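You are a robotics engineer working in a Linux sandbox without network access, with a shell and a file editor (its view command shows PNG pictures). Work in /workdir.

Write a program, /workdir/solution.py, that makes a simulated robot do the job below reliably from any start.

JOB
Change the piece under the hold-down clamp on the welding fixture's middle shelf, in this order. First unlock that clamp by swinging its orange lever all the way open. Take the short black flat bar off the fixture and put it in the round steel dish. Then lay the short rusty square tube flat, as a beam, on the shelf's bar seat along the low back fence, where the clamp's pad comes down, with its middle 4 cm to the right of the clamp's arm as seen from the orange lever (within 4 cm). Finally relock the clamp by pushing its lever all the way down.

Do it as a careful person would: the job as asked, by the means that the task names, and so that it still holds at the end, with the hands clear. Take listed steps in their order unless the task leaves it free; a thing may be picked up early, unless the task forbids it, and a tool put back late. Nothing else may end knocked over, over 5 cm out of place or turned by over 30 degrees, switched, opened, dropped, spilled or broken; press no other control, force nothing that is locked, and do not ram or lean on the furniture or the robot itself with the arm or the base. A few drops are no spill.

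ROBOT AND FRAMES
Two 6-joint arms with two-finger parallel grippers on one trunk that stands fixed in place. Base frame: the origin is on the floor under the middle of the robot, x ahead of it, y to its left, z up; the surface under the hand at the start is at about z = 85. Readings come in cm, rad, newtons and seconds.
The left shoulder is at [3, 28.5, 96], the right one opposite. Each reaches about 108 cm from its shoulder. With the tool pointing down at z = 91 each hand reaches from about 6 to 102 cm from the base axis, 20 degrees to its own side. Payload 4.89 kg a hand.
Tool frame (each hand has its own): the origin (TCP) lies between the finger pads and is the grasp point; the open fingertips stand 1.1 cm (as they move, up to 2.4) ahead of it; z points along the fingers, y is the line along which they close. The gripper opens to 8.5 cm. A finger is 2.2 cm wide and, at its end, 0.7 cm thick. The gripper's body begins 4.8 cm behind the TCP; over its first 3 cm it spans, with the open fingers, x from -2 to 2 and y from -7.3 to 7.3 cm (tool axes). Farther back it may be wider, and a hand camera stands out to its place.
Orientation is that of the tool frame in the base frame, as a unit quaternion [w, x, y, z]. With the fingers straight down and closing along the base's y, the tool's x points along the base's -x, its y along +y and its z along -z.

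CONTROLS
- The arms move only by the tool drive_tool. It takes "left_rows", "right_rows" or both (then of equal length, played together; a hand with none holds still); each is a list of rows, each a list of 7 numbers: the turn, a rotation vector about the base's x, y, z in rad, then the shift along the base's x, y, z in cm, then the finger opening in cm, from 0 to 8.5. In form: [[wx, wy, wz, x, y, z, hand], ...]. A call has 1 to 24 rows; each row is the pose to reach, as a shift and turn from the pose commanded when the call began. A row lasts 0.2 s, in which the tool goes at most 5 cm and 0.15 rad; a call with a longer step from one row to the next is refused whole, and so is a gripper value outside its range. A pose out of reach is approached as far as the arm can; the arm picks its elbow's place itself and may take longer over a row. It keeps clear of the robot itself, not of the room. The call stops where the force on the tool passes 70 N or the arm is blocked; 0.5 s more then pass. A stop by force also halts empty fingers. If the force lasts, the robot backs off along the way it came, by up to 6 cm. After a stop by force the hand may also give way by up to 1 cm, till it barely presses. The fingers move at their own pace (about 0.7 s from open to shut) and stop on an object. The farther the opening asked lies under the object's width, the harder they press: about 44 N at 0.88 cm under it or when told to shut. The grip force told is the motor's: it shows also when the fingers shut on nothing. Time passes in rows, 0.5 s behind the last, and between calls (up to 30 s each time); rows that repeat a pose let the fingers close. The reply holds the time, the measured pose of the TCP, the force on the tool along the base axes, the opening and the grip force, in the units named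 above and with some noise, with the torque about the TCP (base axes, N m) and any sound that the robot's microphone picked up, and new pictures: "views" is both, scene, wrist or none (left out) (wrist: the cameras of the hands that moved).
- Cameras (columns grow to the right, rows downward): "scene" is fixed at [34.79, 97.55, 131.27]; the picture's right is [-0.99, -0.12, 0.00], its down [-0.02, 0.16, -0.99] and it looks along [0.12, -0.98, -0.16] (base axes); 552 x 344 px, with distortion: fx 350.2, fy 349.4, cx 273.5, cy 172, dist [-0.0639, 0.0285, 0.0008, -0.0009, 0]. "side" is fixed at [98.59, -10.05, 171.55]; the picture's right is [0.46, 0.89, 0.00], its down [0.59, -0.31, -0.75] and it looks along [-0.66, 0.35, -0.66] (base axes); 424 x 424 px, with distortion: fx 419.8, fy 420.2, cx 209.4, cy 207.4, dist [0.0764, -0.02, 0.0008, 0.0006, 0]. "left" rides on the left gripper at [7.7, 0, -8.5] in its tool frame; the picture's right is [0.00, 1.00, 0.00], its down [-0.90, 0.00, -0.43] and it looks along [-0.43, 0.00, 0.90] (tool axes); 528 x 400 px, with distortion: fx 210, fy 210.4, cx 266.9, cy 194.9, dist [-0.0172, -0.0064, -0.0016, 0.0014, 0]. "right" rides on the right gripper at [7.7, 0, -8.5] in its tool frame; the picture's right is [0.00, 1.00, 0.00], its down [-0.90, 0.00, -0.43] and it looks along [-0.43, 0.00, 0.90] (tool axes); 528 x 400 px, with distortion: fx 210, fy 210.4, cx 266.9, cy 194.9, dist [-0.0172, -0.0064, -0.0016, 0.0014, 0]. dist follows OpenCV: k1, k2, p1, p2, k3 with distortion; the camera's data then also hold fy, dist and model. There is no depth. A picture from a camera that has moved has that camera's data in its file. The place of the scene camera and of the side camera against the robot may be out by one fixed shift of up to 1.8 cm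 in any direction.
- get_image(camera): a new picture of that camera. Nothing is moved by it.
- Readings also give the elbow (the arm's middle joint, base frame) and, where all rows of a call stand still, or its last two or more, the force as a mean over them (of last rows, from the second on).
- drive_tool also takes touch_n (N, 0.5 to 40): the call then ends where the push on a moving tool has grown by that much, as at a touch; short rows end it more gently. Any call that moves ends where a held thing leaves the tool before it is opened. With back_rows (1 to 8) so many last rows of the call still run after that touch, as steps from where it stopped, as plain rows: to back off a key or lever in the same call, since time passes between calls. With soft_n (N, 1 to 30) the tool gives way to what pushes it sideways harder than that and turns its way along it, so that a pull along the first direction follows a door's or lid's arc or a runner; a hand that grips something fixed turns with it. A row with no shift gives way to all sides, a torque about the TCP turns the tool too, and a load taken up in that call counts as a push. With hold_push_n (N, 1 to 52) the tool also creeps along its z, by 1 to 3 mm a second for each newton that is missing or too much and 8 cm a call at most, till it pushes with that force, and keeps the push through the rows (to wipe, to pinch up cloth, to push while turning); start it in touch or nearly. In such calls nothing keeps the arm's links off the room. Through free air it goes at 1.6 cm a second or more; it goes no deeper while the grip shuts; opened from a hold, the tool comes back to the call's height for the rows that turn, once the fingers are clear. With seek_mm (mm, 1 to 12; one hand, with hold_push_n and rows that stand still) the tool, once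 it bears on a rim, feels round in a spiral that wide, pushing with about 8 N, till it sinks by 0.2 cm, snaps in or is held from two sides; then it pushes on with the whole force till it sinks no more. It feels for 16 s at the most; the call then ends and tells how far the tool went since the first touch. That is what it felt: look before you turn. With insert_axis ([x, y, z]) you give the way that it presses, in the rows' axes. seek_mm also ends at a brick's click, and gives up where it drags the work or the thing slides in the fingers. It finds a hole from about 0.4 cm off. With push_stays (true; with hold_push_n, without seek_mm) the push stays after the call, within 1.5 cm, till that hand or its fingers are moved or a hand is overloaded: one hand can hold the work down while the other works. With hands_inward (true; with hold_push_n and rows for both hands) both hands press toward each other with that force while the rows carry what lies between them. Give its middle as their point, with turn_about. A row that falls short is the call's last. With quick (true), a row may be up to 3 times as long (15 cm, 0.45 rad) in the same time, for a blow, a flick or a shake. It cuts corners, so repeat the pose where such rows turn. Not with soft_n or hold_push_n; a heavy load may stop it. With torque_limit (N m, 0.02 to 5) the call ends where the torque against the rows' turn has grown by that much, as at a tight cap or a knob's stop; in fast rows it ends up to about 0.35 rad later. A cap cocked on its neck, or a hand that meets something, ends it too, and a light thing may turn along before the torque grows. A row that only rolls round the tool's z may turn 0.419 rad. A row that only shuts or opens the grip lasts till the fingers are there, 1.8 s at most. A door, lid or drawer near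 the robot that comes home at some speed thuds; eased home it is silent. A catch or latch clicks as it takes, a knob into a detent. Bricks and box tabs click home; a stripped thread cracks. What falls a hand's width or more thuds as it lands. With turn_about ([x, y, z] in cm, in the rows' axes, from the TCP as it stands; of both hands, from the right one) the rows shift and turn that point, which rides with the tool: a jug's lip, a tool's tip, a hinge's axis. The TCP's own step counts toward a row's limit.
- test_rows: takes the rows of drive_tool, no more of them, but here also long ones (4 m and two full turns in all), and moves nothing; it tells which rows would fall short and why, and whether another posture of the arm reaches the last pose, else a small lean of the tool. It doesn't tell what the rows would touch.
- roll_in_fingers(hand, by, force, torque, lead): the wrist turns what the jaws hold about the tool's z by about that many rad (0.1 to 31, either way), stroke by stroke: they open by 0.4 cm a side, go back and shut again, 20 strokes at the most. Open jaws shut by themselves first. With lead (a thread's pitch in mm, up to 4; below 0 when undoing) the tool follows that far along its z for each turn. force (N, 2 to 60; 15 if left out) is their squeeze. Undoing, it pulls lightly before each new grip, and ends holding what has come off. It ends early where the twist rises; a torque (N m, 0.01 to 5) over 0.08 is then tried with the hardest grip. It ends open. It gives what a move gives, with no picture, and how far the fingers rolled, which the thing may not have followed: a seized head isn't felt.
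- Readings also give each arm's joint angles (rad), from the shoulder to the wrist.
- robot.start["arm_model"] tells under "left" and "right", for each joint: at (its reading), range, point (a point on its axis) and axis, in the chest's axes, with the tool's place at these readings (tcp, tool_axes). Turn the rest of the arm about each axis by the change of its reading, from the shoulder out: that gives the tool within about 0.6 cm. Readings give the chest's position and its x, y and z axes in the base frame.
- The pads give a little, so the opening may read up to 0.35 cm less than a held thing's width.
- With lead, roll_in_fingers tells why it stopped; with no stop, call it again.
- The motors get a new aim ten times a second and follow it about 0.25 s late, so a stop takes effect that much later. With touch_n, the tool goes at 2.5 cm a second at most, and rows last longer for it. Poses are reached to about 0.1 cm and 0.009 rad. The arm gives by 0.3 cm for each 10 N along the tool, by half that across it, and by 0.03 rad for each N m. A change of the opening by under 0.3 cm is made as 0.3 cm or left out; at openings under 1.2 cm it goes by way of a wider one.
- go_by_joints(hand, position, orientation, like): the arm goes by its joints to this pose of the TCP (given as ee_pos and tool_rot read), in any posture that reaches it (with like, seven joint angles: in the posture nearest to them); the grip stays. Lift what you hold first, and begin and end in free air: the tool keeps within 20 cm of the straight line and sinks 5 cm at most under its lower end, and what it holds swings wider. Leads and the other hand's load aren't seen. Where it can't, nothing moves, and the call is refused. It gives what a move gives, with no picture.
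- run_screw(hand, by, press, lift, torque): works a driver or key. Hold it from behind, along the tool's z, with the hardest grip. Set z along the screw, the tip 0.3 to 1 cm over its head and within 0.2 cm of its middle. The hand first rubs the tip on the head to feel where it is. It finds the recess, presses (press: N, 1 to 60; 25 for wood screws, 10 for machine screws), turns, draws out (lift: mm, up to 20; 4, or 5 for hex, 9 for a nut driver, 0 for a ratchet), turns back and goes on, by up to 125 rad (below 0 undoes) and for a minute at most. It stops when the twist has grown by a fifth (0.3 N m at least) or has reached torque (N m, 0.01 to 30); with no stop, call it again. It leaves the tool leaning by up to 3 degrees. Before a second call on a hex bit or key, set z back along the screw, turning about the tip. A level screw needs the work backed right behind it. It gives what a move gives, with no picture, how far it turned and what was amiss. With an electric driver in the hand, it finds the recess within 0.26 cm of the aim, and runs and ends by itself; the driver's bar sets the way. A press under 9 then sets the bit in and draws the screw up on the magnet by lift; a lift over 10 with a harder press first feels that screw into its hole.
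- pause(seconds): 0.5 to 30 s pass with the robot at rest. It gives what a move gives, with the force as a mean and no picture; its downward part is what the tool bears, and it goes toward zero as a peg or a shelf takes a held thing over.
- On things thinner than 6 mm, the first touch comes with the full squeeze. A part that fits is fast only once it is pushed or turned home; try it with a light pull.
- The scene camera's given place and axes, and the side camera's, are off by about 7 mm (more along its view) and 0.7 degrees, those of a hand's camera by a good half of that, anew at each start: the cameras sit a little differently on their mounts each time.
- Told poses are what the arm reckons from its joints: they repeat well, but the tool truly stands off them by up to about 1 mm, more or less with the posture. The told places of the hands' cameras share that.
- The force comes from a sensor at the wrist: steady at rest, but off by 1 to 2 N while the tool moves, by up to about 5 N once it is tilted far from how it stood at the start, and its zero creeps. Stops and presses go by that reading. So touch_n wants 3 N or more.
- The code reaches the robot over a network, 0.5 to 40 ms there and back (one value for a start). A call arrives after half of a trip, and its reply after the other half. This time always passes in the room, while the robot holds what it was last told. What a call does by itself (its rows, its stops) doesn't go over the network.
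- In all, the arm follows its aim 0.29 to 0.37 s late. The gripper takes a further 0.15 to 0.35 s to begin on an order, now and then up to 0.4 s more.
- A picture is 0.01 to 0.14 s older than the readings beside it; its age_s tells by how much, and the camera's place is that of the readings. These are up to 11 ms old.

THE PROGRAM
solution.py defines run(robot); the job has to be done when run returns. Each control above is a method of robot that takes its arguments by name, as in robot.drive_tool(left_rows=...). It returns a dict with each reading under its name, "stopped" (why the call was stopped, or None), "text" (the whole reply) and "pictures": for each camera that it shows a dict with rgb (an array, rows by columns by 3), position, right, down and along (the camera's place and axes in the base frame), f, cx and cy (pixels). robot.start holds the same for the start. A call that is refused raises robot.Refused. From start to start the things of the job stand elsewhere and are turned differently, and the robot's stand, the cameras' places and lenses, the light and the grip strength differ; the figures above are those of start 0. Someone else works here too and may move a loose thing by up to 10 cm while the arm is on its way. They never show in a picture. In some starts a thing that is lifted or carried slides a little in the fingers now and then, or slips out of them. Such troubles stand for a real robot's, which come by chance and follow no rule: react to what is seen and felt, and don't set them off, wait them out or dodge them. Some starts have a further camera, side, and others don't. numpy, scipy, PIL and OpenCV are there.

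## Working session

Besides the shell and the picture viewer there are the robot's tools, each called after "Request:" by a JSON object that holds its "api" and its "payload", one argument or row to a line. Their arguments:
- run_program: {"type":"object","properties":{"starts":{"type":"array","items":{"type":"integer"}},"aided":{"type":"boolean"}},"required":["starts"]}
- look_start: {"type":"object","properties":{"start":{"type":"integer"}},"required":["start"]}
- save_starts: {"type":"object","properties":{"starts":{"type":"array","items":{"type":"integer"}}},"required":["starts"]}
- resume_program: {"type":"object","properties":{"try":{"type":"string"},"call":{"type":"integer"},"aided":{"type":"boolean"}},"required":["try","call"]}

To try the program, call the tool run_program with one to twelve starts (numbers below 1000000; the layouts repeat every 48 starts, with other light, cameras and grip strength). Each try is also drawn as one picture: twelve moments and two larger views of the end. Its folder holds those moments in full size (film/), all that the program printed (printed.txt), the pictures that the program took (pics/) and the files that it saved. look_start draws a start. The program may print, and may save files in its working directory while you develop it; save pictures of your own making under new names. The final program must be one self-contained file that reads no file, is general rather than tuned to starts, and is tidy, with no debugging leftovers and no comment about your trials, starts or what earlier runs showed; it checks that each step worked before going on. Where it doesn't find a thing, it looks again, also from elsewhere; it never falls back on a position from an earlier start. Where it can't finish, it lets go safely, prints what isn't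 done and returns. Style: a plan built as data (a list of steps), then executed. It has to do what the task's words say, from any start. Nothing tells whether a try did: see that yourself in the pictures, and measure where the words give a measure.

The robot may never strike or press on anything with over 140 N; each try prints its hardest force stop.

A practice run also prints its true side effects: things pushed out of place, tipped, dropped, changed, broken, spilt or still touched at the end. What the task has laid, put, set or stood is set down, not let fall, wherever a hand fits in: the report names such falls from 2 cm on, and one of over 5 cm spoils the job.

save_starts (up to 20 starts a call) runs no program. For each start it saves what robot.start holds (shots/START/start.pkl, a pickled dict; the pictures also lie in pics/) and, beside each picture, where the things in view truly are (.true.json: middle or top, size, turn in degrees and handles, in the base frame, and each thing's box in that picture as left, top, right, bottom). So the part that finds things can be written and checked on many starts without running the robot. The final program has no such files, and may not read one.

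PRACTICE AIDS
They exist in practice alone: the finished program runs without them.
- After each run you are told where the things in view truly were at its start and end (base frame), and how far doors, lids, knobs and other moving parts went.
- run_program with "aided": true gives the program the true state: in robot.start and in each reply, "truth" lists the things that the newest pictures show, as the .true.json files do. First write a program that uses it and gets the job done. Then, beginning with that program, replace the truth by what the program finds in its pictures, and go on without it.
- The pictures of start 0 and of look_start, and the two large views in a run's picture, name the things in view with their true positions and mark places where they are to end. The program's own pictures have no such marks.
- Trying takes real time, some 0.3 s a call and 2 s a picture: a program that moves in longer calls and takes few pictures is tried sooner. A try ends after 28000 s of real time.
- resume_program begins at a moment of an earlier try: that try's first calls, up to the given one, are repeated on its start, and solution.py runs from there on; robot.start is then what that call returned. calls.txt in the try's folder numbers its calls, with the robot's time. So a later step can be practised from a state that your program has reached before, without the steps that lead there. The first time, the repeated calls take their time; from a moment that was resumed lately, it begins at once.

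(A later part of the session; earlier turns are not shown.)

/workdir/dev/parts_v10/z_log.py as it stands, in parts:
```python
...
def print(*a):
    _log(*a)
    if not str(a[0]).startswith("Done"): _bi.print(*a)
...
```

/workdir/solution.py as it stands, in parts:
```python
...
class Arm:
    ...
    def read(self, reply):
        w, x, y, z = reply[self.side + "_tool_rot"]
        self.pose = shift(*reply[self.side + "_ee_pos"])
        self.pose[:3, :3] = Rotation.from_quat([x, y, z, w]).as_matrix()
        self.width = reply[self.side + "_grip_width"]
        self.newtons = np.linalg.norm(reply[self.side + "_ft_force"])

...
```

Request:
{"api": "run_program", "payload": {
  "starts": [1266,1267,1268,1269,1270,1271,1272,1273,1274,1275,1276,1277]
}}

```text
start 1266: the program ran to its end; ended at 362 s after 153 calls; force stops 0; side effects: none; picture: runs/057_start1266/film.png
truly, at the start (base frame, cm): middle clamp lever middle [72.8, 28.8, 116.8], turned to -0.0 degrees (shut 0.0, open 58.0); flat bar middle [89.0, 25.0, 112.9], turned -90.0 degrees; steel parts dish middle [58.7, -14.7, 87.1], turned -164.0 degrees; rusty tube end middle [60.1, 21.8, 86.3], turned 63.0 degrees; crossbar seat top [90.4, 30.1, 112.3], turned -90.0 degrees
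truly, at the end (base frame, cm): middle clamp lever middle [72.8, 28.8, 116.8], turned to -0.0 degrees (shut 0.0, open 58.0); flat bar middle [58.1, -14.9, 87.4], turned 118.0 degrees; steel parts dish middle [58.7, -14.6, 87.1], turned -164.0 degrees; rusty tube end middle [90.3, 25.1, 113.6], turned 92.0 degrees; crossbar seat top [90.4, 30.1, 112.3], turned -90.0 degrees
truly, parts that move: middle clamp lever turns from 0 (shut) to 58 (open) degrees: -0 at the start, -0 to 57.9 on the way, -0 at the end; middle clamp bar turns from -1 (shut) to 82 (open) degrees: -0 at the start, -0 to 79.6 on the way, 0 at the end; right clamp bar turns from -1 (shut) to 82 (open) degrees: 0 at the start, 0 to 0 on the way, -0 at the end; right push clamp lever turns from 0 (shut) to 98 (open) degrees: 0 at the start, 0 to 0 on the way, 0 at the end; right clamp lever turns from 0 (shut) to 58 (open) degrees: -0 at the start, -0 to -0 on the way, 0 at the end; left clamp bar turns from -1 (shut) to 82 (open) degrees: 0 at the start, 0 to 0 on the way, -0 at the end; left push clamp lever turns from 0 (shut) to 98 (open) degrees: 98 at the start, 98 to 98 on the way, 98 at the end; left clamp lever turns from 0 (shut) to 58 (open) degrees: 0 at the start, 0 to 0 on the way, 0 at the end
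Done: find the fixture.
Done: unlock the middle clamp.
Done: put the flat bar in the dish.
Done: lay the tube on the bar seat.
Done: relock the middle clamp.
Done: see that both pieces are still in place.
Done: take the hands away.

start 1267: the program ran to its end; ended at 285 s after 123 calls; force stops 0; side effects: none; picture: runs/057_start1267/film.png
truly, at the start (base frame, cm): middle clamp lever middle [52.8, 28.8, 116.8], turned to -0.0 degrees (shut 0.0, open 58.0); flat bar middle [69.0, 25.0, 112.9], turned -90.0 degrees; steel parts dish middle [36.2, -18.6, 87.1], turned 80.0 degrees; rusty tube end middle [39.8, 8.1, 86.3], turned 10.0 degrees; crossbar seat top [70.4, 30.1, 112.3], turned -90.0 degrees; right clamp bar middle [66.3, -1.0, 138.7], turned to 0.0 degrees (shut -1.0, open 82.0); right push clamp lever middle [69.7, -8.6, 133.5], turned to 0.0 degrees (shut 0.0, open 98.0); right clamp lever middle [67.9, -14.5, 138.7], turned to -0.0 degrees (shut 0.0, open 58.0); middle clamp bar middle [66.4, 28.8, 118.2], turned to -0.0 degrees (shut -1.0, open 82.0); left clamp bar middle [66.3, 61.2, 138.1], turned to 0.0 degrees (shut -1.0, open 82.0)
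truly, at the end (base frame, cm): middle clamp lever middle [52.8, 28.8, 116.8], turned to -0.0 degrees (shut 0.0, open 58.0); flat bar middle [36.0, -18.2, 87.1], turned 115.0 degrees; steel parts dish middle [36.0, -18.2, 87.1], turned 75.0 degrees; rusty tube end middle [70.3, 24.8, 113.6], turned 90.0 degrees; crossbar seat top [70.4, 30.1, 112.3], turned -90.0 degrees; left clamp bar middle [66.3, 61.2, 138.1], turned to -0.0 degrees (shut -1.0, open 82.0); left push clamp lever middle [67.1, 63.6, 133.6], turned to 98.0 degrees (shut 0.0, open 98.0); left push clamp plunger middle [71.1, 62.0, 133.6], slid to 1.21 (shut -0.1, open 1.4); middle clamp bar middle [66.4, 28.8, 118.2], turned to 0.0 degrees (shut -1.0, open 82.0); left clamp lever middle [67.9, 74.7, 138.1], turned to 0.0 degrees (shut 0.0, open 58.0); foot plate middle [37.4, -35.0, 91.3], turned -90.0 degrees
truly, parts that move: middle clamp lever turns from 0 (shut) to 58 (open) degrees: -0 at the start, -0 to 57.9 on the way, -0 at the end; right clamp bar turns from -1 (shut) to 82 (open) degrees: 0 at the start, 0 to 0 on the way, -0 at the end; right push clamp lever turns from 0 (shut) to 98 (open) degrees: 0 at the start, 0 to 0 on the way, 0 at the end; right clamp lever turns from 0 (shut) to 58 (open) degrees: -0 at the start, -0 to -0 on the way, -0 at the end; middle clamp bar turns from -1 (shut) to 82 (open) degrees: -0 at the start, -0 to 79.6 on the way, 0 at the end; left clamp bar turns from -1 (shut) to 82 (open) degrees: 0 at the start, 0 to 0 on the way, -0 at the end; left push clamp plunger slides from -1 (shut) to 14 (open) mm: 12.1 at the start, 12.1 to 12.1 on the way, 12.1 at the end; left push clamp lever turns from 0 (shut) to 98 (open) degrees: 98 at the start, 98 to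 98 on the way, 98 at the end
Done: find the fixture.
Done: unlock the middle clamp.
Done: put the flat bar in the dish.
Done: lay the tube on the bar seat.
Done: relock the middle clamp.
Done: see that both pieces are still in place.
Done: take the hands away.

start 1268: the program ran to its end; ended at 302 s after 129 calls; force stops 0; side effects: none; picture: runs/057_start1268/film.png
truly, at the start (base frame, cm): middle clamp lever middle [47.8, 13.8, 116.8], turned to -0.0 degrees (shut 0.0, open 58.0); flat bar middle [64.0, 10.0, 112.9], turned -90.0 degrees; steel parts dish middle [33.4, -11.8, 87.1], turned 60.0 degrees; rusty tube end middle [41.6, 19.0, 86.3], turned 24.0 degrees; crossbar seat top [65.4, 15.1, 112.3], turned -90.0 degrees; right clamp bar middle [61.3, -16.0, 138.7], turned to 0.0 degrees (shut -1.0, open 82.0); left clamp bar middle [61.3, 46.2, 138.1], turned to 0.0 degrees (shut -1.0, open 82.0); left push clamp lever middle [62.1, 48.6, 133.6], turned to 98.0 degrees (shut 0.0, open 98.0); right push clamp lever middle [64.7, -23.6, 133.5], turned to 0.0 degrees (shut 0.0, open 98.0); right clamp lever middle [62.9, -29.5, 138.7], turned to -0.0 degrees (shut 0.0, open 58.0); middle clamp bar middle [61.4, 13.8, 118.2], turned to -0.0 degrees (shut -1.0, open 82.0); left clamp lever middle [62.9, 59.7, 138.1], turned to -0.0 degrees (shut 0.0, open 58.0); foot plate middle [65.9, -12.6, 104.8], turned -90.0 degrees; foot plate middle [65.4, 41.8, 104.8], turned -90.0 degrees
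truly, at the end (base frame, cm): middle clamp lever middle [47.8, 13.8, 116.8], turned to -0.0 degrees (shut 0.0, open 58.0); flat bar middle [33.4, -11.8, 87.3], turned -135.0 degrees; steel parts dish middle [33.4, -11.8, 87.1], turned 60.0 degrees; rusty tube end middle [65.3, 9.8, 113.6], turned 90.0 degrees; crossbar seat top [65.4, 15.1, 112.3], turned -90.0 degrees; left clamp bar middle [61.3, 46.2, 138.1], turned to -0.0 degrees (shut -1.0, open 82.0); left push clamp lever middle [62.1, 48.6, 133.6], turned to 98.0 degrees (shut 0.0, open 98.0); left clamp lever middle [62.9, 59.7, 138.1], turned to 0.0 degrees (shut 0.0, open 58.0); right clamp lever middle [62.9, -29.5, 138.7], turned to 0.0 degrees (shut 0.0, open 58.0); right push clamp lever middle [64.7, -23.6, 133.5], turned to 0.0 degrees (shut 0.0, open 98.0); foot plate middle [32.4, -50.0, 91.3], turned -90.0 degrees; right clamp bar middle [61.3, -16.0, 138.7], turned to -0.0 degrees (shut -1.0, open 82.0); foot plate middle [33.3, -50.2, 90.7], turned -90.0 degrees; foot plate middle [33.0, -50.2, 90.1], turned -90.0 degrees; foot plate middle [65.4, 41.8, 104.8], turned -90.0 degrees; foot plate middle [32.5, -50.1, 89.5], turned -88.0 degrees
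truly, parts that move: middle clamp lever turns from 0 (shut) to 58 (open) degrees: -0 at the start, -0 to 57.9 on the way, -0 at the end; right clamp bar turns from -1 (shut) to 82 (open) degrees: 0 at the start, 0 to 0 on the way, -0 at the end; left clamp bar turns from -1 (shut) to 82 (open) degrees: 0 at the start, 0 to 0 on the way, -0 at the end; left push clamp lever turns from 0 (shut) to 98 (open) degrees: 98 at the start, 98 to 98 on the way, 98 at the end; right push clamp lever turns from 0 (shut) to 98 (open) degrees: 0 at the start, 0 to 0 on the way, 0 at the end; right clamp lever turns from 0 (shut) to 58 (open) degrees: -0 at the start, -0 to -0 on the way, 0 at the end; middle clamp bar turns from -1 (shut) to 82 (open) degrees: -0 at the start, -0 to 79.5 on the way, 0 at the end; left clamp lever turns from 0 (shut) to 58 (open) degrees: -0 at the start, -0 to -0 on the way, 0 at the end
Done: find the fixture.
Done: unlock the middle clamp.
Done: put the flat bar in the dish.
Done: lay the tube on the bar seat.
Done: relock the middle clamp.
Done: see that both pieces are still in place.
Done: take the hands away.

start 1269: the program ran to its end; ended at 299 s after 127 calls; force stops 0; side effects: none; picture: runs/057_start1269/film.png
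truly, at the start (base frame, cm): middle clamp lever middle [42.8, 18.8, 116.8], turned to -0.0 degrees (shut 0.0, open 58.0); flat bar middle [59.0, 15.0, 112.9], turned -90.0 degrees; steel parts dish middle [32.4, -9.9, 87.1], turned -129.0 degrees; rusty tube end middle [24.5, 4.9, 86.3], turned 171.0 degrees; crossbar seat top [60.4, 20.1, 112.3], turned -90.0 degrees; right clamp bar middle [56.3, -11.0, 138.7], turned to 0.0 degrees (shut -1.0, open 82.0); right push clamp plunger middle [61.1, -10.6, 133.5], slid to 0.0 (shut -0.1, open 1.4); right push clamp lever middle [59.7, -18.6, 133.5], turned to 0.0 degrees (shut 0.0, open 98.0); left clamp bar middle [56.3, 51.2, 138.1], turned to 0.0 degrees (shut -1.0, open 82.0); right clamp lever middle [57.9, -24.5, 138.7], turned to -0.0 degrees (shut 0.0, open 58.0); left push clamp lever middle [57.1, 53.6, 133.6], turned to 98.0 degrees (shut 0.0, open 98.0); middle clamp bar middle [56.4, 18.8, 118.2], turned to -0.0 degrees (shut -1.0, open 82.0); left push clamp plunger middle [61.1, 52.0, 133.6], slid to 1.21 (shut -0.1, open 1.4); foot plate middle [60.9, -7.6, 104.8], turned -90.0 degrees; left clamp lever middle [57.9, 64.7, 138.1], turned to -0.0 degrees (shut 0.0, open 58.0)
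truly, at the end (base frame, cm): middle clamp lever middle [42.8, 18.8, 116.8], turned to -0.0 degrees (shut 0.0, open 58.0); flat bar middle [32.4, -10.0, 87.4], turned -75.0 degrees; steel parts dish middle [32.4, -9.9, 87.1], turned -128.0 degrees; rusty tube end middle [60.3, 14.9, 113.6], turned -90.0 degrees; crossbar seat top [60.4, 20.1, 112.3], turned -90.0 degrees; left clamp bar middle [56.3, 51.2, 138.1], turned to -0.0 degrees (shut -1.0, open 82.0); left push clamp lever middle [57.1, 53.6, 133.6], turned to 98.0 degrees (shut 0.0, open 98.0); right clamp lever middle [57.9, -24.5, 138.7], turned to 0.0 degrees (shut 0.0, open 58.0); right push clamp lever middle [59.7, -18.6, 133.5], turned to 0.0 degrees (shut 0.0, open 98.0); foot plate middle [60.4, 46.8, 104.8], turned -90.0 degrees; middle clamp bar middle [56.4, 18.8, 118.2], turned to 0.0 degrees (shut -1.0, open 82.0); foot plate middle [27.4, -45.0, 91.3], turned -90.0 degrees; foot plate middle [28.3, -45.2, 90.7], turned -90.0 degrees; right clamp bar middle [56.3, -11.0, 138.7], turned to -0.0 degrees (shut -1.0, open 82.0); foot plate middle [28.0, -45.2, 90.1], turned -90.0 degrees; foot plate middle [27.5, -45.1, 89.5], turned -88.0 degrees
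truly, parts that move: middle clamp lever turns from 0 (shut) to 58 (open) degrees: -0 at the start, -0 to 58 on the way, -0 at the end; right clamp bar turns from -1 (shut) to 82 (open) degrees: 0 at the start, 0 to 0 on the way, -0 at the end; right push clamp plunger slides from -1 (shut) to 14 (open) mm: 0 at the start, 0 to 0 on the way, 0 at the end; right push clamp lever turns from 0 (shut) to 98 (open) degrees: 0 at the start, 0 to 0 on the way, 0 at the end; left clamp bar turns from -1 (shut) to 82 (open) degrees: 0 at the start, 0 to 0 on the way, -0 at the end; right clamp lever turns from 0 (shut) to 58 (open) degrees: -0 at the start, -0 to -0 on the way, 0 at the end; left push clamp lever turns from 0 (shut) to 98 (open) degrees: 98 at the start, 98 to 98 on the way, 98 at the end; middle clamp bar turns from -1 (shut) to 82 (open) degrees: -0 at the start, -0 to 79.8 on the way, 0 at the end
Done: find the fixture.
Done: unlock the middle clamp.
Done: put the flat bar in the dish.
Done: lay the tube on the bar seat.
Done: relock the middle clamp.
Done: see that both pieces are still in place.
Done: take the hands away.

start 1270: the program ran to its end; ended at 295 s after 125 calls; force stops 0; side effects: none; picture: runs/057_start1270/film.png
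truly, at the start (base frame, cm): middle clamp lever middle [62.8, 18.8, 116.8], turned to -0.0 degrees (shut 0.0, open 58.0); flat bar middle [79.0, 15.0, 112.9], turned -90.0 degrees; steel parts dish middle [48.6, -24.6, 87.1], turned 142.0 degrees; rusty tube end middle [49.8, 24.0, 86.3], turned -68.0 degrees; crossbar seat top [80.4, 20.1, 112.3], turned -90.0 degrees; right clamp bar middle [76.3, -11.0, 138.7], turned to 0.0 degrees (shut -1.0, open 82.0); right push clamp plunger middle [81.1, -10.6, 133.5], slid to 0.0 (shut -0.1, open 1.4); right push clamp lever middle [79.7, -18.6, 133.5], turned to 0.0 degrees (shut 0.0, open 98.0); right clamp lever middle [77.9, -24.5, 138.7], turned to -0.0 degrees (shut 0.0, open 58.0)
truly, at the end (base frame, cm): middle clamp lever middle [62.8, 18.8, 116.8], turned to -0.0 degrees (shut 0.0, open 58.0); flat bar middle [48.7, -24.7, 87.4], turned -60.0 degrees; steel parts dish middle [48.6, -24.6, 87.1], turned 142.0 degrees; rusty tube end middle [80.3, 14.9, 113.6], turned -90.0 degrees; crossbar seat top [80.4, 20.1, 112.3], turned -90.0 degrees; left clamp bar middle [76.3, 51.2, 138.1], turned to -0.0 degrees (shut -1.0, open 82.0); left push clamp lever middle [77.1, 53.6, 133.6], turned to 98.0 degrees (shut 0.0, open 98.0)
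truly, parts that move: middle clamp lever turns from 0 (shut) to 58 (open) degrees: -0 at the start, -0 to 57.9 on the way, -0 at the end; right clamp bar turns from -1 (shut) to 82 (open) degrees: 0 at the start, 0 to 0 on the way, -0 at the end; right push clamp plunger slides from -1 (shut) to 14 (open) mm: 0 at the start, 0 to 0 on the way, 0 at the end; right push clamp lever turns from 0 (shut) to 98 (open) degrees: 0 at the start, 0 to 0 on the way, 0 at the end; right clamp lever turns from 0 (shut) to 58 (open) degrees: -0 at the start, -0 to -0 on the way, 0 at the end; middle clamp bar turns from -1 (shut) to 82 (open) degrees: -0 at the start, -0 to 79.6 on the way, 0 at the end; left clamp bar turns from -1 (shut) to 82 (open) degrees: 0 at the start, 0 to 0 on the way, -0 at the end; left push clamp plunger slides from -1 (shut) to 14 (open) mm: 12.1 at the start, 12.1 to 12.1 on the way, 12.1 at the end
Done: find the fixture.
Done: unlock the middle clamp.
Done: put the flat bar in the dish.
Done: lay the tube on the bar seat.
Done: relock the middle clamp.
Done: see that both pieces are still in place.
Done: take the hands away.

start 1271: the program ran to its end; ended at 299 s after 127 calls; force stops 0; side effects: none; picture: runs/057_start1271/film.png
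truly, at the start (base frame, cm): middle clamp lever middle [57.8, 23.8, 116.8], turned to -0.0 degrees (shut 0.0, open 58.0); flat bar middle [74.0, 20.0, 112.9], turned -90.0 degrees; steel parts dish middle [47.1, -17.2, 87.1], turned 43.0 degrees; rusty tube end middle [51.2, 22.0, 86.3], turned 157.0 degrees; crossbar seat top [75.4, 25.1, 112.3], turned -90.0 degrees; right clamp bar middle [71.3, -6.0, 138.7], turned to 0.0 degrees (shut -1.0, open 82.0); middle clamp bar middle [71.4, 23.8, 118.2], turned to -0.0 degrees (shut -1.0, open 82.0); left clamp bar middle [71.3, 56.2, 138.1], turned to 0.0 degrees (shut -1.0, open 82.0)
truly, at the end (base frame, cm): middle clamp lever middle [57.8, 23.8, 116.8], turned to -0.0 degrees (shut 0.0, open 58.0); flat bar middle [47.1, -17.2, 87.4], turned -61.0 degrees; steel parts dish middle [47.1, -17.3, 87.1], turned 43.0 degrees; rusty tube end middle [75.3, 19.7, 113.6], turned -90.0 degrees; crossbar seat top [75.4, 25.1, 112.3], turned -90.0 degrees; left clamp bar middle [71.3, 56.2, 138.1], turned to -0.0 degrees (shut -1.0, open 82.0); left push clamp lever middle [72.1, 58.6, 133.6], turned to 98.0 degrees (shut 0.0, open 98.0); foot plate middle [42.4, -40.0, 91.3], turned -90.0 degrees
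truly, parts that move: middle clamp lever turns from 0 (shut) to 58 (open) degrees: -0 at the start, -0 to 57.9 on the way, -0 at the end; right clamp bar turns from -1 (shut) to 82 (open) degrees: 0 at the start, 0 to 0 on the way, -0 at the end; middle clamp bar turns from -1 (shut) to 82 (open) degrees: -0 at the start, -0 to 79.5 on the way, 0 at the end; left clamp bar turns from -1 (shut) to 82 (open) degrees: 0 at the start, 0 to 0 on the way, -0 at the end; left push clamp lever turns from 0 (shut) to 98 (open) degrees: 98 at the start, 98 to 98 on the way, 98 at the end; torch trigger slides from 0 (shut) to 5 (open) mm: -0 at the start, -0 to -0 on the way, -0 at the end
Done: find the fixture.
Done: unlock the middle clamp.
Done: put the flat bar in the dish.
Done: lay the tube on the bar seat.
Done: relock the middle clamp.
Done: see that both pieces are still in place.
Done: take the hands away.

start 1272: the program ran to its end; ended at 525 s after 206 calls; force stops 0; side effects: none; picture: runs/057_start1272/film.png
truly, at the start (base frame, cm): middle clamp lever middle [42.8, 18.8, 116.8], turned to -0.0 degrees (shut 0.0, open 58.0); flat bar middle [59.0, 15.0, 112.9], turned -90.0 degrees; steel parts dish middle [28.0, -20.9, 87.1], turned -7.0 degrees; rusty tube end middle [32.6, 8.8, 86.3], turned 45.0 degrees; crossbar seat top [60.4, 20.1, 112.3], turned -90.0 degrees; right clamp bar middle [56.3, -11.0, 138.7], turned to 0.0 degrees (shut -1.0, open 82.0); right push clamp lever middle [59.7, -18.6, 133.5], turned to 0.0 degrees (shut 0.0, open 98.0); right clamp lever middle [57.9, -24.5, 138.7], turned to -0.0 degrees (shut 0.0, open 58.0); middle clamp bar middle [56.4, 18.8, 118.2], turned to -0.0 degrees (shut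 -1.0, open 82.0); left clamp bar middle [56.3, 51.2, 138.1], turned to 0.0 degrees (shut -1.0, open 82.0); left push clamp lever middle [57.1, 53.6, 133.6], turned to 98.0 degrees (shut 0.0, open 98.0); left push clamp plunger middle [61.1, 52.0, 133.6], slid to 1.21 (shut -0.1, open 1.4); foot plate middle [60.9, -7.6, 104.8], turned -90.0 degrees; welding fixture middle [58.7, 19.8, 115.6], turned -90.0 degrees; foot plate middle [60.4, 46.8, 104.8], turned -90.0 degrees
truly, at the end (base frame, cm): middle clamp lever middle [42.8, 18.8, 116.8], turned to -0.0 degrees (shut 0.0, open 58.0); flat bar middle [28.0, -20.9, 87.2], turned 105.0 degrees; steel parts dish middle [28.0, -20.9, 87.1], turned -7.0 degrees; rusty tube end middle [60.4, 14.5, 113.6], turned 90.0 degrees; crossbar seat top [60.4, 20.1, 112.3], turned -90.0 degrees; left clamp bar middle [56.3, 51.2, 138.1], turned to -0.0 degrees (shut -1.0, open 82.0); right clamp lever middle [57.9, -24.5, 138.7], turned to 0.0 degrees (shut 0.0, open 58.0); right push clamp lever middle [59.7, -18.6, 133.5], turned to 0.0 degrees (shut 0.0, open 98.0); foot plate middle [60.4, 46.8, 104.8], turned -90.0 degrees; middle clamp bar middle [56.4, 18.8, 118.2], turned to 0.0 degrees (shut -1.0, open 82.0); foot plate middle [27.4, -45.0, 91.3], turned -90.0 degrees; foot plate middle [28.3, -45.2, 90.7], turned -90.0 degrees; right clamp bar middle [56.3, -11.0, 138.7], turned to -0.0 degrees (shut -1.0, open 82.0); foot plate middle [28.0, -45.2, 90.1], turned -90.0 degrees
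truly, parts that move: middle clamp lever turns from 0 (shut) to 58 (open) degrees: -0 at the start, -0 to 58 on the way, -0 at the end; right clamp bar turns from -1 (shut) to 82 (open) degrees: 0 at the start, 0 to 0 on the way, -0 at the end; right push clamp lever turns from 0 (shut) to 98 (open) degrees: 0 at the start, 0 to 0 on the way, 0 at the end; right clamp lever turns from 0 (shut) to 58 (open) degrees: -0 at the start, -0 to -0 on the way, 0 at the end; middle clamp bar turns from -1 (shut) to 82 (open) degrees: -0 at the start, -0 to 79.8 on the way, 0 at the end; left clamp bar turns from -1 (shut) to 82 (open) degrees: 0 at the start, 0 to 0 on the way, -0 at the end; left push clamp lever turns from 0 (shut) to 98 (open) degrees: 98 at the start, 98 to 98 on the way, 98 at the end; left push clamp plunger slides from -1 (shut) to 14 (open) mm: 12.1 at the start, 12.1 to 12.1 on the way, 12.1 at the end
Done: find the fixture.
Done: unlock the middle clamp.
The flat bar slipped out of the left hand.
Trying to put the flat bar in the dish: the flat bar has to be taken again.
Done: put the flat bar in the dish.
Trying to lay the tube on the bar seat: the left arm was held up: stopped in row 13 (left hand): the held thing left the tool; the commanded pose is now the measured one.
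The square tube slipped out of the left hand.
Done: lay the tube on the bar seat.
Done: relock the middle clamp.
Done: see that both pieces are still in place.
Done: take the hands away.

start 1273: the program ran to its end; ended at 359 s after 150 calls; force stops 0; side effects: none; picture: runs/057_start1273/film.png
truly, at the start (base frame, cm): middle clamp lever middle [47.8, 23.8, 116.8], turned to -0.0 degrees (shut 0.0, open 58.0); flat bar middle [64.0, 20.0, 112.9], turned -90.0 degrees; steel parts dish middle [36.5, -25.0, 87.1], turned -96.0 degrees; rusty tube end middle [38.7, 4.6, 86.3], turned -178.0 degrees; crossbar seat top [65.4, 25.1, 112.3], turned -90.0 degrees; right clamp bar middle [61.3, -6.0, 138.7], turned to 0.0 degrees (shut -1.0, open 82.0); right push clamp lever middle [64.7, -13.6, 133.5], turned to 0.0 degrees (shut 0.0, open 98.0); right clamp lever middle [62.9, -19.5, 138.7], turned to -0.0 degrees (shut 0.0, open 58.0); middle clamp bar middle [61.4, 23.8, 118.2], turned to -0.0 degrees (shut -1.0, open 82.0); foot plate middle [65.9, -2.6, 104.8], turned -90.0 degrees; welding fixture middle [63.7, 24.8, 115.6], turned -90.0 degrees
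truly, at the end (base frame, cm): middle clamp lever middle [47.8, 23.8, 116.8], turned to -0.0 degrees (shut 0.0, open 58.0); flat bar middle [36.5, -25.1, 87.4], turned 29.0 degrees; steel parts dish middle [36.5, -25.0, 87.1], turned -96.0 degrees; rusty tube end middle [65.4, 19.8, 113.6], turned -90.0 degrees; crossbar seat top [65.4, 25.1, 112.3], turned -90.0 degrees; middle clamp bar middle [61.4, 23.8, 118.2], turned to 0.0 degrees (shut -1.0, open 82.0); right clamp lever middle [62.9, -19.5, 138.7], turned to 0.0 degrees (shut 0.0, open 58.0); foot plate middle [32.4, -40.0, 91.3], turned -90.0 degrees; foot plate middle [65.4, 51.8, 104.8], turned -90.0 degrees; foot plate middle [33.3, -40.2, 90.7], turned -90.0 degrees; foot plate middle [33.0, -40.2, 90.1], turned -90.0 degrees
truly, parts that move: middle clamp lever turns from 0 (shut) to 58 (open) degrees: -0 at the start, -0 to 58 on the way, -0 at the end; right clamp bar turns from -1 (shut) to 82 (open) degrees: 0 at the start, 0 to 0 on the way, -0 at the end; right push clamp lever turns from 0 (shut) to 98 (open) degrees: 0 at the start, 0 to 0 on the way, 0 at the end; right clamp lever turns from 0 (shut) to 58 (open) degrees: -0 at the start, -0 to -0 on the way, 0 at the end; middle clamp bar turns from -1 (shut) to 82 (open) degrees: -0 at the start, -0 to 79.7 on the way, 0 at the end; left clamp bar turns from -1 (shut) to 82 (open) degrees: 0 at the start, 0 to 0 on the way, -0 at the end; left push clamp lever turns from 0 (shut) to 98 (open) degrees: 98 at the start, 98 to 98 on the way, 98 at the end; torch trigger slides from 0 (shut) to 5 (open) mm: -0 at the start, -0 to -0 on the way, -0 at the end
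Done: find the fixture.
Done: unlock the middle clamp.
Trying to put the flat bar in the dish: the flat bar is not where it was.
Done: put the flat bar in the dish.
Done: lay the tube on the bar seat.
Done: relock the middle clamp.
Done: see that both pieces are still in place.
Done: take the hands away.

start 1274: the program ran to its end; ended at 295 s after 125 calls; force stops 0; side effects: none; picture: runs/057_start1274/film.png
truly, at the start (base frame, cm): middle clamp lever middle [47.8, 23.8, 116.8], turned to -0.0 degrees (shut 0.0, open 58.0); flat bar middle [64.0, 20.0, 112.9], turned -90.0 degrees; steel parts dish middle [32.7, -11.6, 87.1], turned 124.0 degrees; rusty tube end middle [41.9, 15.2, 86.3], turned -141.0 degrees; crossbar seat top [65.4, 25.1, 112.3], turned -90.0 degrees; right clamp bar middle [61.3, -6.0, 138.7], turned to 0.0 degrees (shut -1.0, open 82.0); right push clamp lever middle [64.7, -13.6, 133.5], turned to 0.0 degrees (shut 0.0, open 98.0); right clamp lever middle [62.9, -19.5, 138.7], turned to -0.0 degrees (shut 0.0, open 58.0); middle clamp bar middle [61.4, 23.8, 118.2], turned to -0.0 degrees (shut -1.0, open 82.0); left clamp bar middle [61.3, 56.2, 138.1], turned to 0.0 degrees (shut -1.0, open 82.0); left push clamp lever middle [62.1, 58.6, 133.6], turned to 98.0 degrees (shut 0.0, open 98.0); left push clamp plunger middle [66.1, 57.0, 133.6], slid to 1.21 (shut -0.1, open 1.4); foot plate middle [65.9, -2.6, 104.8], turned -90.0 degrees
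truly, at the end (base frame, cm): middle clamp lever middle [47.8, 23.8, 116.8], turned to -0.0 degrees (shut 0.0, open 58.0); flat bar middle [32.7, -11.7, 87.1], turned -121.0 degrees; steel parts dish middle [32.7, -11.7, 87.1], turned 123.0 degrees; rusty tube end middle [65.4, 19.7, 113.6], turned -90.0 degrees; crossbar seat top [65.4, 25.1, 112.3], turned -90.0 degrees; left clamp bar middle [61.3, 56.2, 138.1], turned to -0.0 degrees (shut -1.0, open 82.0); left push clamp lever middle [62.1, 58.6, 133.6], turned to 98.0 degrees (shut 0.0, open 98.0); left clamp lever middle [62.9, 69.7, 138.1], turned to 0.0 degrees (shut 0.0, open 58.0); middle clamp bar middle [61.4, 23.8, 118.2], turned to 0.0 degrees (shut -1.0, open 82.0); right clamp lever middle [62.9, -19.5, 138.7], turned to 0.0 degrees (shut 0.0, open 58.0); foot plate middle [32.4, -40.0, 91.3], turned -90.0 degrees; foot plate middle [65.4, 51.8, 104.8], turned -90.0 degrees; foot plate middle [33.3, -40.2, 90.7], turned -90.0 degrees; foot plate middle [33.0, -40.2, 90.1], turned -90.0 degrees
truly, parts that move: middle clamp lever turns from 0 (shut) to 58 (open) degrees: -0 at the start, -0 to 58 on the way, -0 at the end; right clamp bar turns from -1 (shut) to 82 (open) degrees: 0 at the start, 0 to 0 on the way, -0 at the end; right push clamp lever turns from 0 (shut) to 98 (open) degrees: 0 at the start, 0 to 0 on the way, 0 at the end; right clamp lever turns from 0 (shut) to 58 (open) degrees: -0 at the start, -0 to -0 on the way, 0 at the end; middle clamp bar turns from -1 (shut) to 82 (open) degrees: -0 at the start, -0 to 79.7 on the way, 0 at the end; left clamp bar turns from -1 (shut) to 82 (open) degrees: 0 at the start, 0 to 0 on the way, -0 at the end; left push clamp lever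 turns from 0 (shut) to 98 (open) degrees: 98 at the start, 98 to 98 on the way, 98 at the end; left push clamp plunger slides from -1 (shut) to 14 (open) mm: 12.1 at the start, 12.1 to 12.1 on the way, 12.1 at the end
Done: find the fixture.
Done: unlock the middle clamp.
Done: put the flat bar in the dish.
Done: lay the tube on the bar seat.
Done: relock the middle clamp.
Done: see that both pieces are still in place.
Done: take the hands away.

start 1275: the program ran to its end; ended at 302 s after 129 calls; force stops 0; side effects: none; picture: runs/057_start1275/film.png
truly, at the start (base frame, cm): middle clamp lever middle [42.8, 18.8, 116.8], turned to -0.0 degrees (shut 0.0, open 58.0); flat bar middle [59.0, 15.0, 112.9], turned -90.0 degrees; steel parts dish middle [29.3, -20.4, 87.1], turned -86.0 degrees; rusty tube end middle [27.5, 8.3, 86.3], turned -102.0 degrees; crossbar seat top [60.4, 20.1, 112.3], turned -90.0 degrees; right clamp bar middle [56.3, -11.0, 138.7], turned to 0.0 degrees (shut -1.0, open 82.0); right clamp lever middle [57.9, -24.5, 138.7], turned to -0.0 degrees (shut 0.0, open 58.0); left clamp bar middle [56.3, 51.2, 138.1], turned to 0.0 degrees (shut -1.0, open 82.0); middle clamp bar middle [56.4, 18.8, 118.2], turned to -0.0 degrees (shut -1.0, open 82.0); left push clamp lever middle [57.1, 53.6, 133.6], turned to 98.0 degrees (shut 0.0, open 98.0); left push clamp plunger middle [61.1, 52.0, 133.6], slid to 1.21 (shut -0.1, open 1.4); foot plate middle [60.9, -7.6, 104.8], turned -90.0 degrees; left clamp lever middle [57.9, 64.7, 138.1], turned to -0.0 degrees (shut 0.0, open 58.0); foot plate middle [60.4, 46.8, 104.8], turned -90.0 degrees; welding fixture middle [58.7, 19.8, 115.6], turned -90.0 degrees
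truly, at the end (base frame, cm): middle clamp lever middle [42.8, 18.8, 116.8], turned to -0.0 degrees (shut 0.0, open 58.0); flat bar middle [29.3, -20.3, 87.4], turned 120.0 degrees; steel parts dish middle [29.3, -20.4, 87.1], turned -86.0 degrees; rusty tube end middle [60.4, 14.9, 113.6], turned -90.0 degrees; crossbar seat top [60.4, 20.1, 112.3], turned -90.0 degrees; left clamp bar middle [56.3, 51.2, 138.1], turned to -0.0 degrees (shut -1.0, open 82.0); left push clamp lever middle [57.1, 53.6, 133.6], turned to 98.0 degrees (shut 0.0, open 98.0); left push clamp plunger middle [61.1, 52.0, 133.6], slid to 1.21 (shut -0.1, open 1.4); left clamp lever middle [57.9, 64.7, 138.1], turned to 0.0 degrees (shut 0.0, open 58.0); foot plate middle [60.4, 46.8, 104.8], turned -90.0 degrees; middle clamp bar middle [56.4, 18.8, 118.2], turned to 0.0 degrees (shut -1.0, open 82.0); foot plate middle [27.4, -45.0, 91.3], turned -90.0 degrees; foot plate middle [28.3, -45.2, 90.7], turned -90.0 degrees; right clamp bar middle [56.3, -11.0, 138.7], turned to -0.0 degrees (shut -1.0, open 82.0); foot plate middle [28.0, -45.2, 90.1], turned -90.0 degrees; foot plate middle [27.5, -45.1, 89.5], turned -88.0 degrees
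truly, parts that move: middle clamp lever turns from 0 (shut) to 58 (open) degrees: -0 at the start, -0 to 57.7 on the way, -0 at the end; right clamp bar turns from -1 (shut) to 82 (open) degrees: 0 at the start, 0 to 0 on the way, -0 at the end; right clamp lever turns from 0 (shut) to 58 (open) degrees: -0 at the start, -0 to -0 on the way, 0 at the end; left clamp bar turns from -1 (shut) to 82 (open) degrees: 0 at the start, 0 to 0 on the way, -0 at the end; middle clamp bar turns from -1 (shut) to 82 (open) degrees: -0 at the start, -0 to 79 on the way, 0 at the end; left push clamp lever turns from 0 (shut) to 98 (open) degrees: 98 at the start, 98 to 98 on the way, 98 at the end; left push clamp plunger slides from -1 (shut) to 14 (open) mm: 12.1 at the start, 12.1 to 12.1 on the way, 12.1 at the end; left clamp lever turns from 0 (shut) to 58 (open) degrees: -0 at the start, -0 to -0 on the way, 0 at the end
Done: find the fixture.
Done: unlock the middle clamp.
Done: put the flat bar in the dish.
Done: lay the tube on the bar seat.
Done: relock the middle clamp.
Done: see that both pieces are still in place.
Done: take the hands away.

start 1276: the program ran to its end; ended at 397 s after 157 calls; force stops 0; side effects: none; picture: runs/057_start1276/film.png
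truly, at the start (base frame, cm): middle clamp lever middle [72.8, 18.8, 116.8], turned to -0.0 degrees (shut 0.0, open 58.0); flat bar middle [89.0, 15.0, 112.9], turned -90.0 degrees; steel parts dish middle [60.8, -23.8, 87.1], turned -31.0 degrees; rusty tube end middle [60.1, 5.1, 86.3], turned 63.0 degrees; crossbar seat top [90.4, 20.1, 112.3], turned -90.0 degrees
truly, at the end (base frame, cm): middle clamp lever middle [72.8, 18.8, 116.8], turned to -0.0 degrees (shut 0.0, open 58.0); flat bar middle [60.4, -23.8, 87.3], turned 130.0 degrees; steel parts dish middle [60.8, -23.5, 87.1], turned -28.0 degrees; rusty tube end middle [90.3, 15.0, 113.6], turned 91.0 degrees; crossbar seat top [90.4, 20.1, 112.3], turned -90.0 degrees
truly, parts that move: middle clamp lever turns from 0 (shut) to 58 (open) degrees: -0 at the start, -0 to 57.9 on the way, -0 at the end; middle clamp bar turns from -1 (shut) to 82 (open) degrees: -0 at the start, -0 to 79.6 on the way, 0 at the end; right clamp bar turns from -1 (shut) to 82 (open) degrees: 0 at the start, 0 to 0 on the way, -0 at the end; right push clamp lever turns from 0 (shut) to 98 (open) degrees: 0 at the start, 0 to 0 on the way, 0 at the end; left clamp bar turns from -1 (shut) to 82 (open) degrees: 0 at the start, 0 to 0 on the way, -0 at the end; left push clamp plunger slides from -1 (shut) to 14 (open) mm: 12.1 at the start, 12.1 to 12.1 on the way, 12.1 at the end; left push clamp lever turns from 0 (shut) to 98 (open) degrees: 98 at the start, 98 to 98 on the way, 98 at the end; torch trigger slides from 0 (shut) to 5 (open) mm: -0 at the start, -0 to -0 on the way, -0 at the end
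Done: find the fixture.
Done: unlock the middle clamp.
Done: put the flat bar in the dish.
Done: lay the tube on the bar seat.
Done: relock the middle clamp.
Done: see that both pieces are still in place.
Done: take the hands away.

start 1277: the program ran to its end; ended at 291 s after 125 calls; force stops 0; side effects: none; picture: runs/057_start1277/film.png
truly, at the start (base frame, cm): middle clamp lever middle [57.8, 13.8, 116.8], turned to -0.0 degrees (shut 0.0, open 58.0); flat bar middle [74.0, 10.0, 112.9], turned -90.0 degrees; steel parts dish middle [41.2, -15.9, 87.1], turned 81.0 degrees; rusty tube end middle [51.4, 4.4, 86.3], turned 80.0 degrees; crossbar seat top [75.4, 15.1, 112.3], turned -90.0 degrees; right clamp bar middle [71.3, -16.0, 138.7], turned to 0.0 degrees (shut -1.0, open 82.0); right push clamp lever middle [74.7, -23.6, 133.5], turned to 0.0 degrees (shut 0.0, open 98.0); right clamp lever middle [72.9, -29.5, 138.7], turned to -0.0 degrees (shut 0.0, open 58.0); middle clamp bar middle [71.4, 13.8, 118.2], turned to -0.0 degrees (shut -1.0, open 82.0)
truly, at the end (base frame, cm): middle clamp lever middle [57.8, 13.8, 116.8], turned to -0.0 degrees (shut 0.0, open 58.0); flat bar middle [41.0, -15.6, 87.1], turned 119.0 degrees; steel parts dish middle [41.0, -15.6, 87.1], turned 80.0 degrees; rusty tube end middle [75.3, 9.7, 113.6], turned 90.0 degrees; crossbar seat top [75.4, 15.1, 112.3], turned -90.0 degrees; left clamp bar middle [71.3, 46.2, 138.1], turned to 0.0 degrees (shut -1.0, open 82.0); left push clamp lever middle [72.1, 48.6, 133.6], turned to 98.0 degrees (shut 0.0, open 98.0); left clamp lever middle [72.9, 59.7, 138.1], turned to -0.0 degrees (shut 0.0, open 58.0); left push clamp plunger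 middle [76.1, 47.0, 133.6], slid to 1.21 (shut -0.1, open 1.4); foot plate middle [42.4, -50.0, 91.3], turned -90.0 degrees; right clamp lever middle [72.9, -29.5, 138.7], turned to 0.0 degrees (shut 0.0, open 58.0); foot plate middle [43.3, -50.2, 90.7], turned -90.0 degrees
truly, parts that move: middle clamp lever turns from 0 (shut) to 58 (open) degrees: -0 at the start, -0 to 57.9 on the way, -0 at the end; right clamp bar turns from -1 (shut) to 82 (open) degrees: 0 at the start, 0 to 0 on the way, -0 at the end; right push clamp lever turns from 0 (shut) to 98 (open) degrees: 0 at the start, 0 to 0 on the way, 0 at the end; right clamp lever turns from 0 (shut) to 58 (open) degrees: -0 at the start, -0 to -0 on the way, 0 at the end; middle clamp bar turns from -1 (shut) to 82 (open) degrees: -0 at the start, -0 to 79.6 on the way, 0 at the end; left clamp bar turns from -1 (shut) to 82 (open) degrees: 0 at the start, 0 to 0 on the way, 0 at the end; left push clamp lever turns from 0 (shut) to 98 (open) degrees: 98 at the start, 98 to 98 on the way, 98 at the end; left push clamp plunger slides from -1 (shut) to 14 (open) mm: 12.1 at the start, 12.1 to 12.1 on the way, 12.1 at the end
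Done: find the fixture.
Done: unlock the middle clamp.
Done: put the flat bar in the dish.
Done: lay the tube on the bar seat.
Done: relock the middle clamp.
Done: see that both pieces are still in place.
Done: take the hands away.
```

```bash
cd /workdir; md5sum solution.py; md5sum runs/05[3467]_*/solution.py | cut -d' ' -f1 | sort | uniq -c; grep -n "DEBUG\|truth\|open(" solution.py; R="runs/053_* runs/054_* runs/056_* runs/057_*"; for d in $R; do grep -v "^Done" $d/printed.txt | cut -c1-110 | sed 's/in row [0-9]*//'; done | sort | uniq -c; echo tries with slips: $(for d in $R; do grep -l slipped $d/printed.txt; done | wc -l); echo complete: $(for d in $R; do grep -l "Done: take the hands away" $d/printed.txt; done | wc -l)
```

```text
9f685d7f416597cbbb177488d4590f62  solution.py
     48 9f685d7f416597cbbb177488d4590f62
      2 The flat bar slipped out of the left hand.
     12 The square tube slipped out of the left hand.
      2 Trying to lay the tube on the bar seat: the fingers did not close squarely on the square tube.
      1 Trying to lay the tube on the bar seat: the hand touched something on its way to the square tube.
      1 Trying to lay the tube on the bar seat: the left arm fell short of its aim.
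      2 Trying to lay the tube on the bar seat: the left arm was held up: stopped  (left hand): the held thin
      4 Trying to lay the tube on the bar seat: the left arm was held up: stopped  (left hand): the held thing
      6 Trying to lay the tube on the bar seat: the square tube has to be taken again.
      2 Trying to put the flat bar in the dish: the flat bar has to be taken again.
      1 Trying to put the flat bar in the dish: the flat bar is not where it was.
      1 Trying to put the flat bar in the dish: the hand touched something on its way to the flat bar.
tries with slips: 10
complete: 48
```

```bash
cd /workdir && md5sum solution.py dev/final_v10.py && python3 -c "import ast;ast.parse(open('solution.py').read());print('parses')" && wc -l solution.py && grep -nE "truth|open\(|imwrite|pickle|np\.load|np\.save" solution.py || true
```

```text
9f685d7f416597cbbb177488d4590f62  solution.py
9f685d7f416597cbbb177488d4590f62  dev/final_v10.py
parses
1829 solution.py
```

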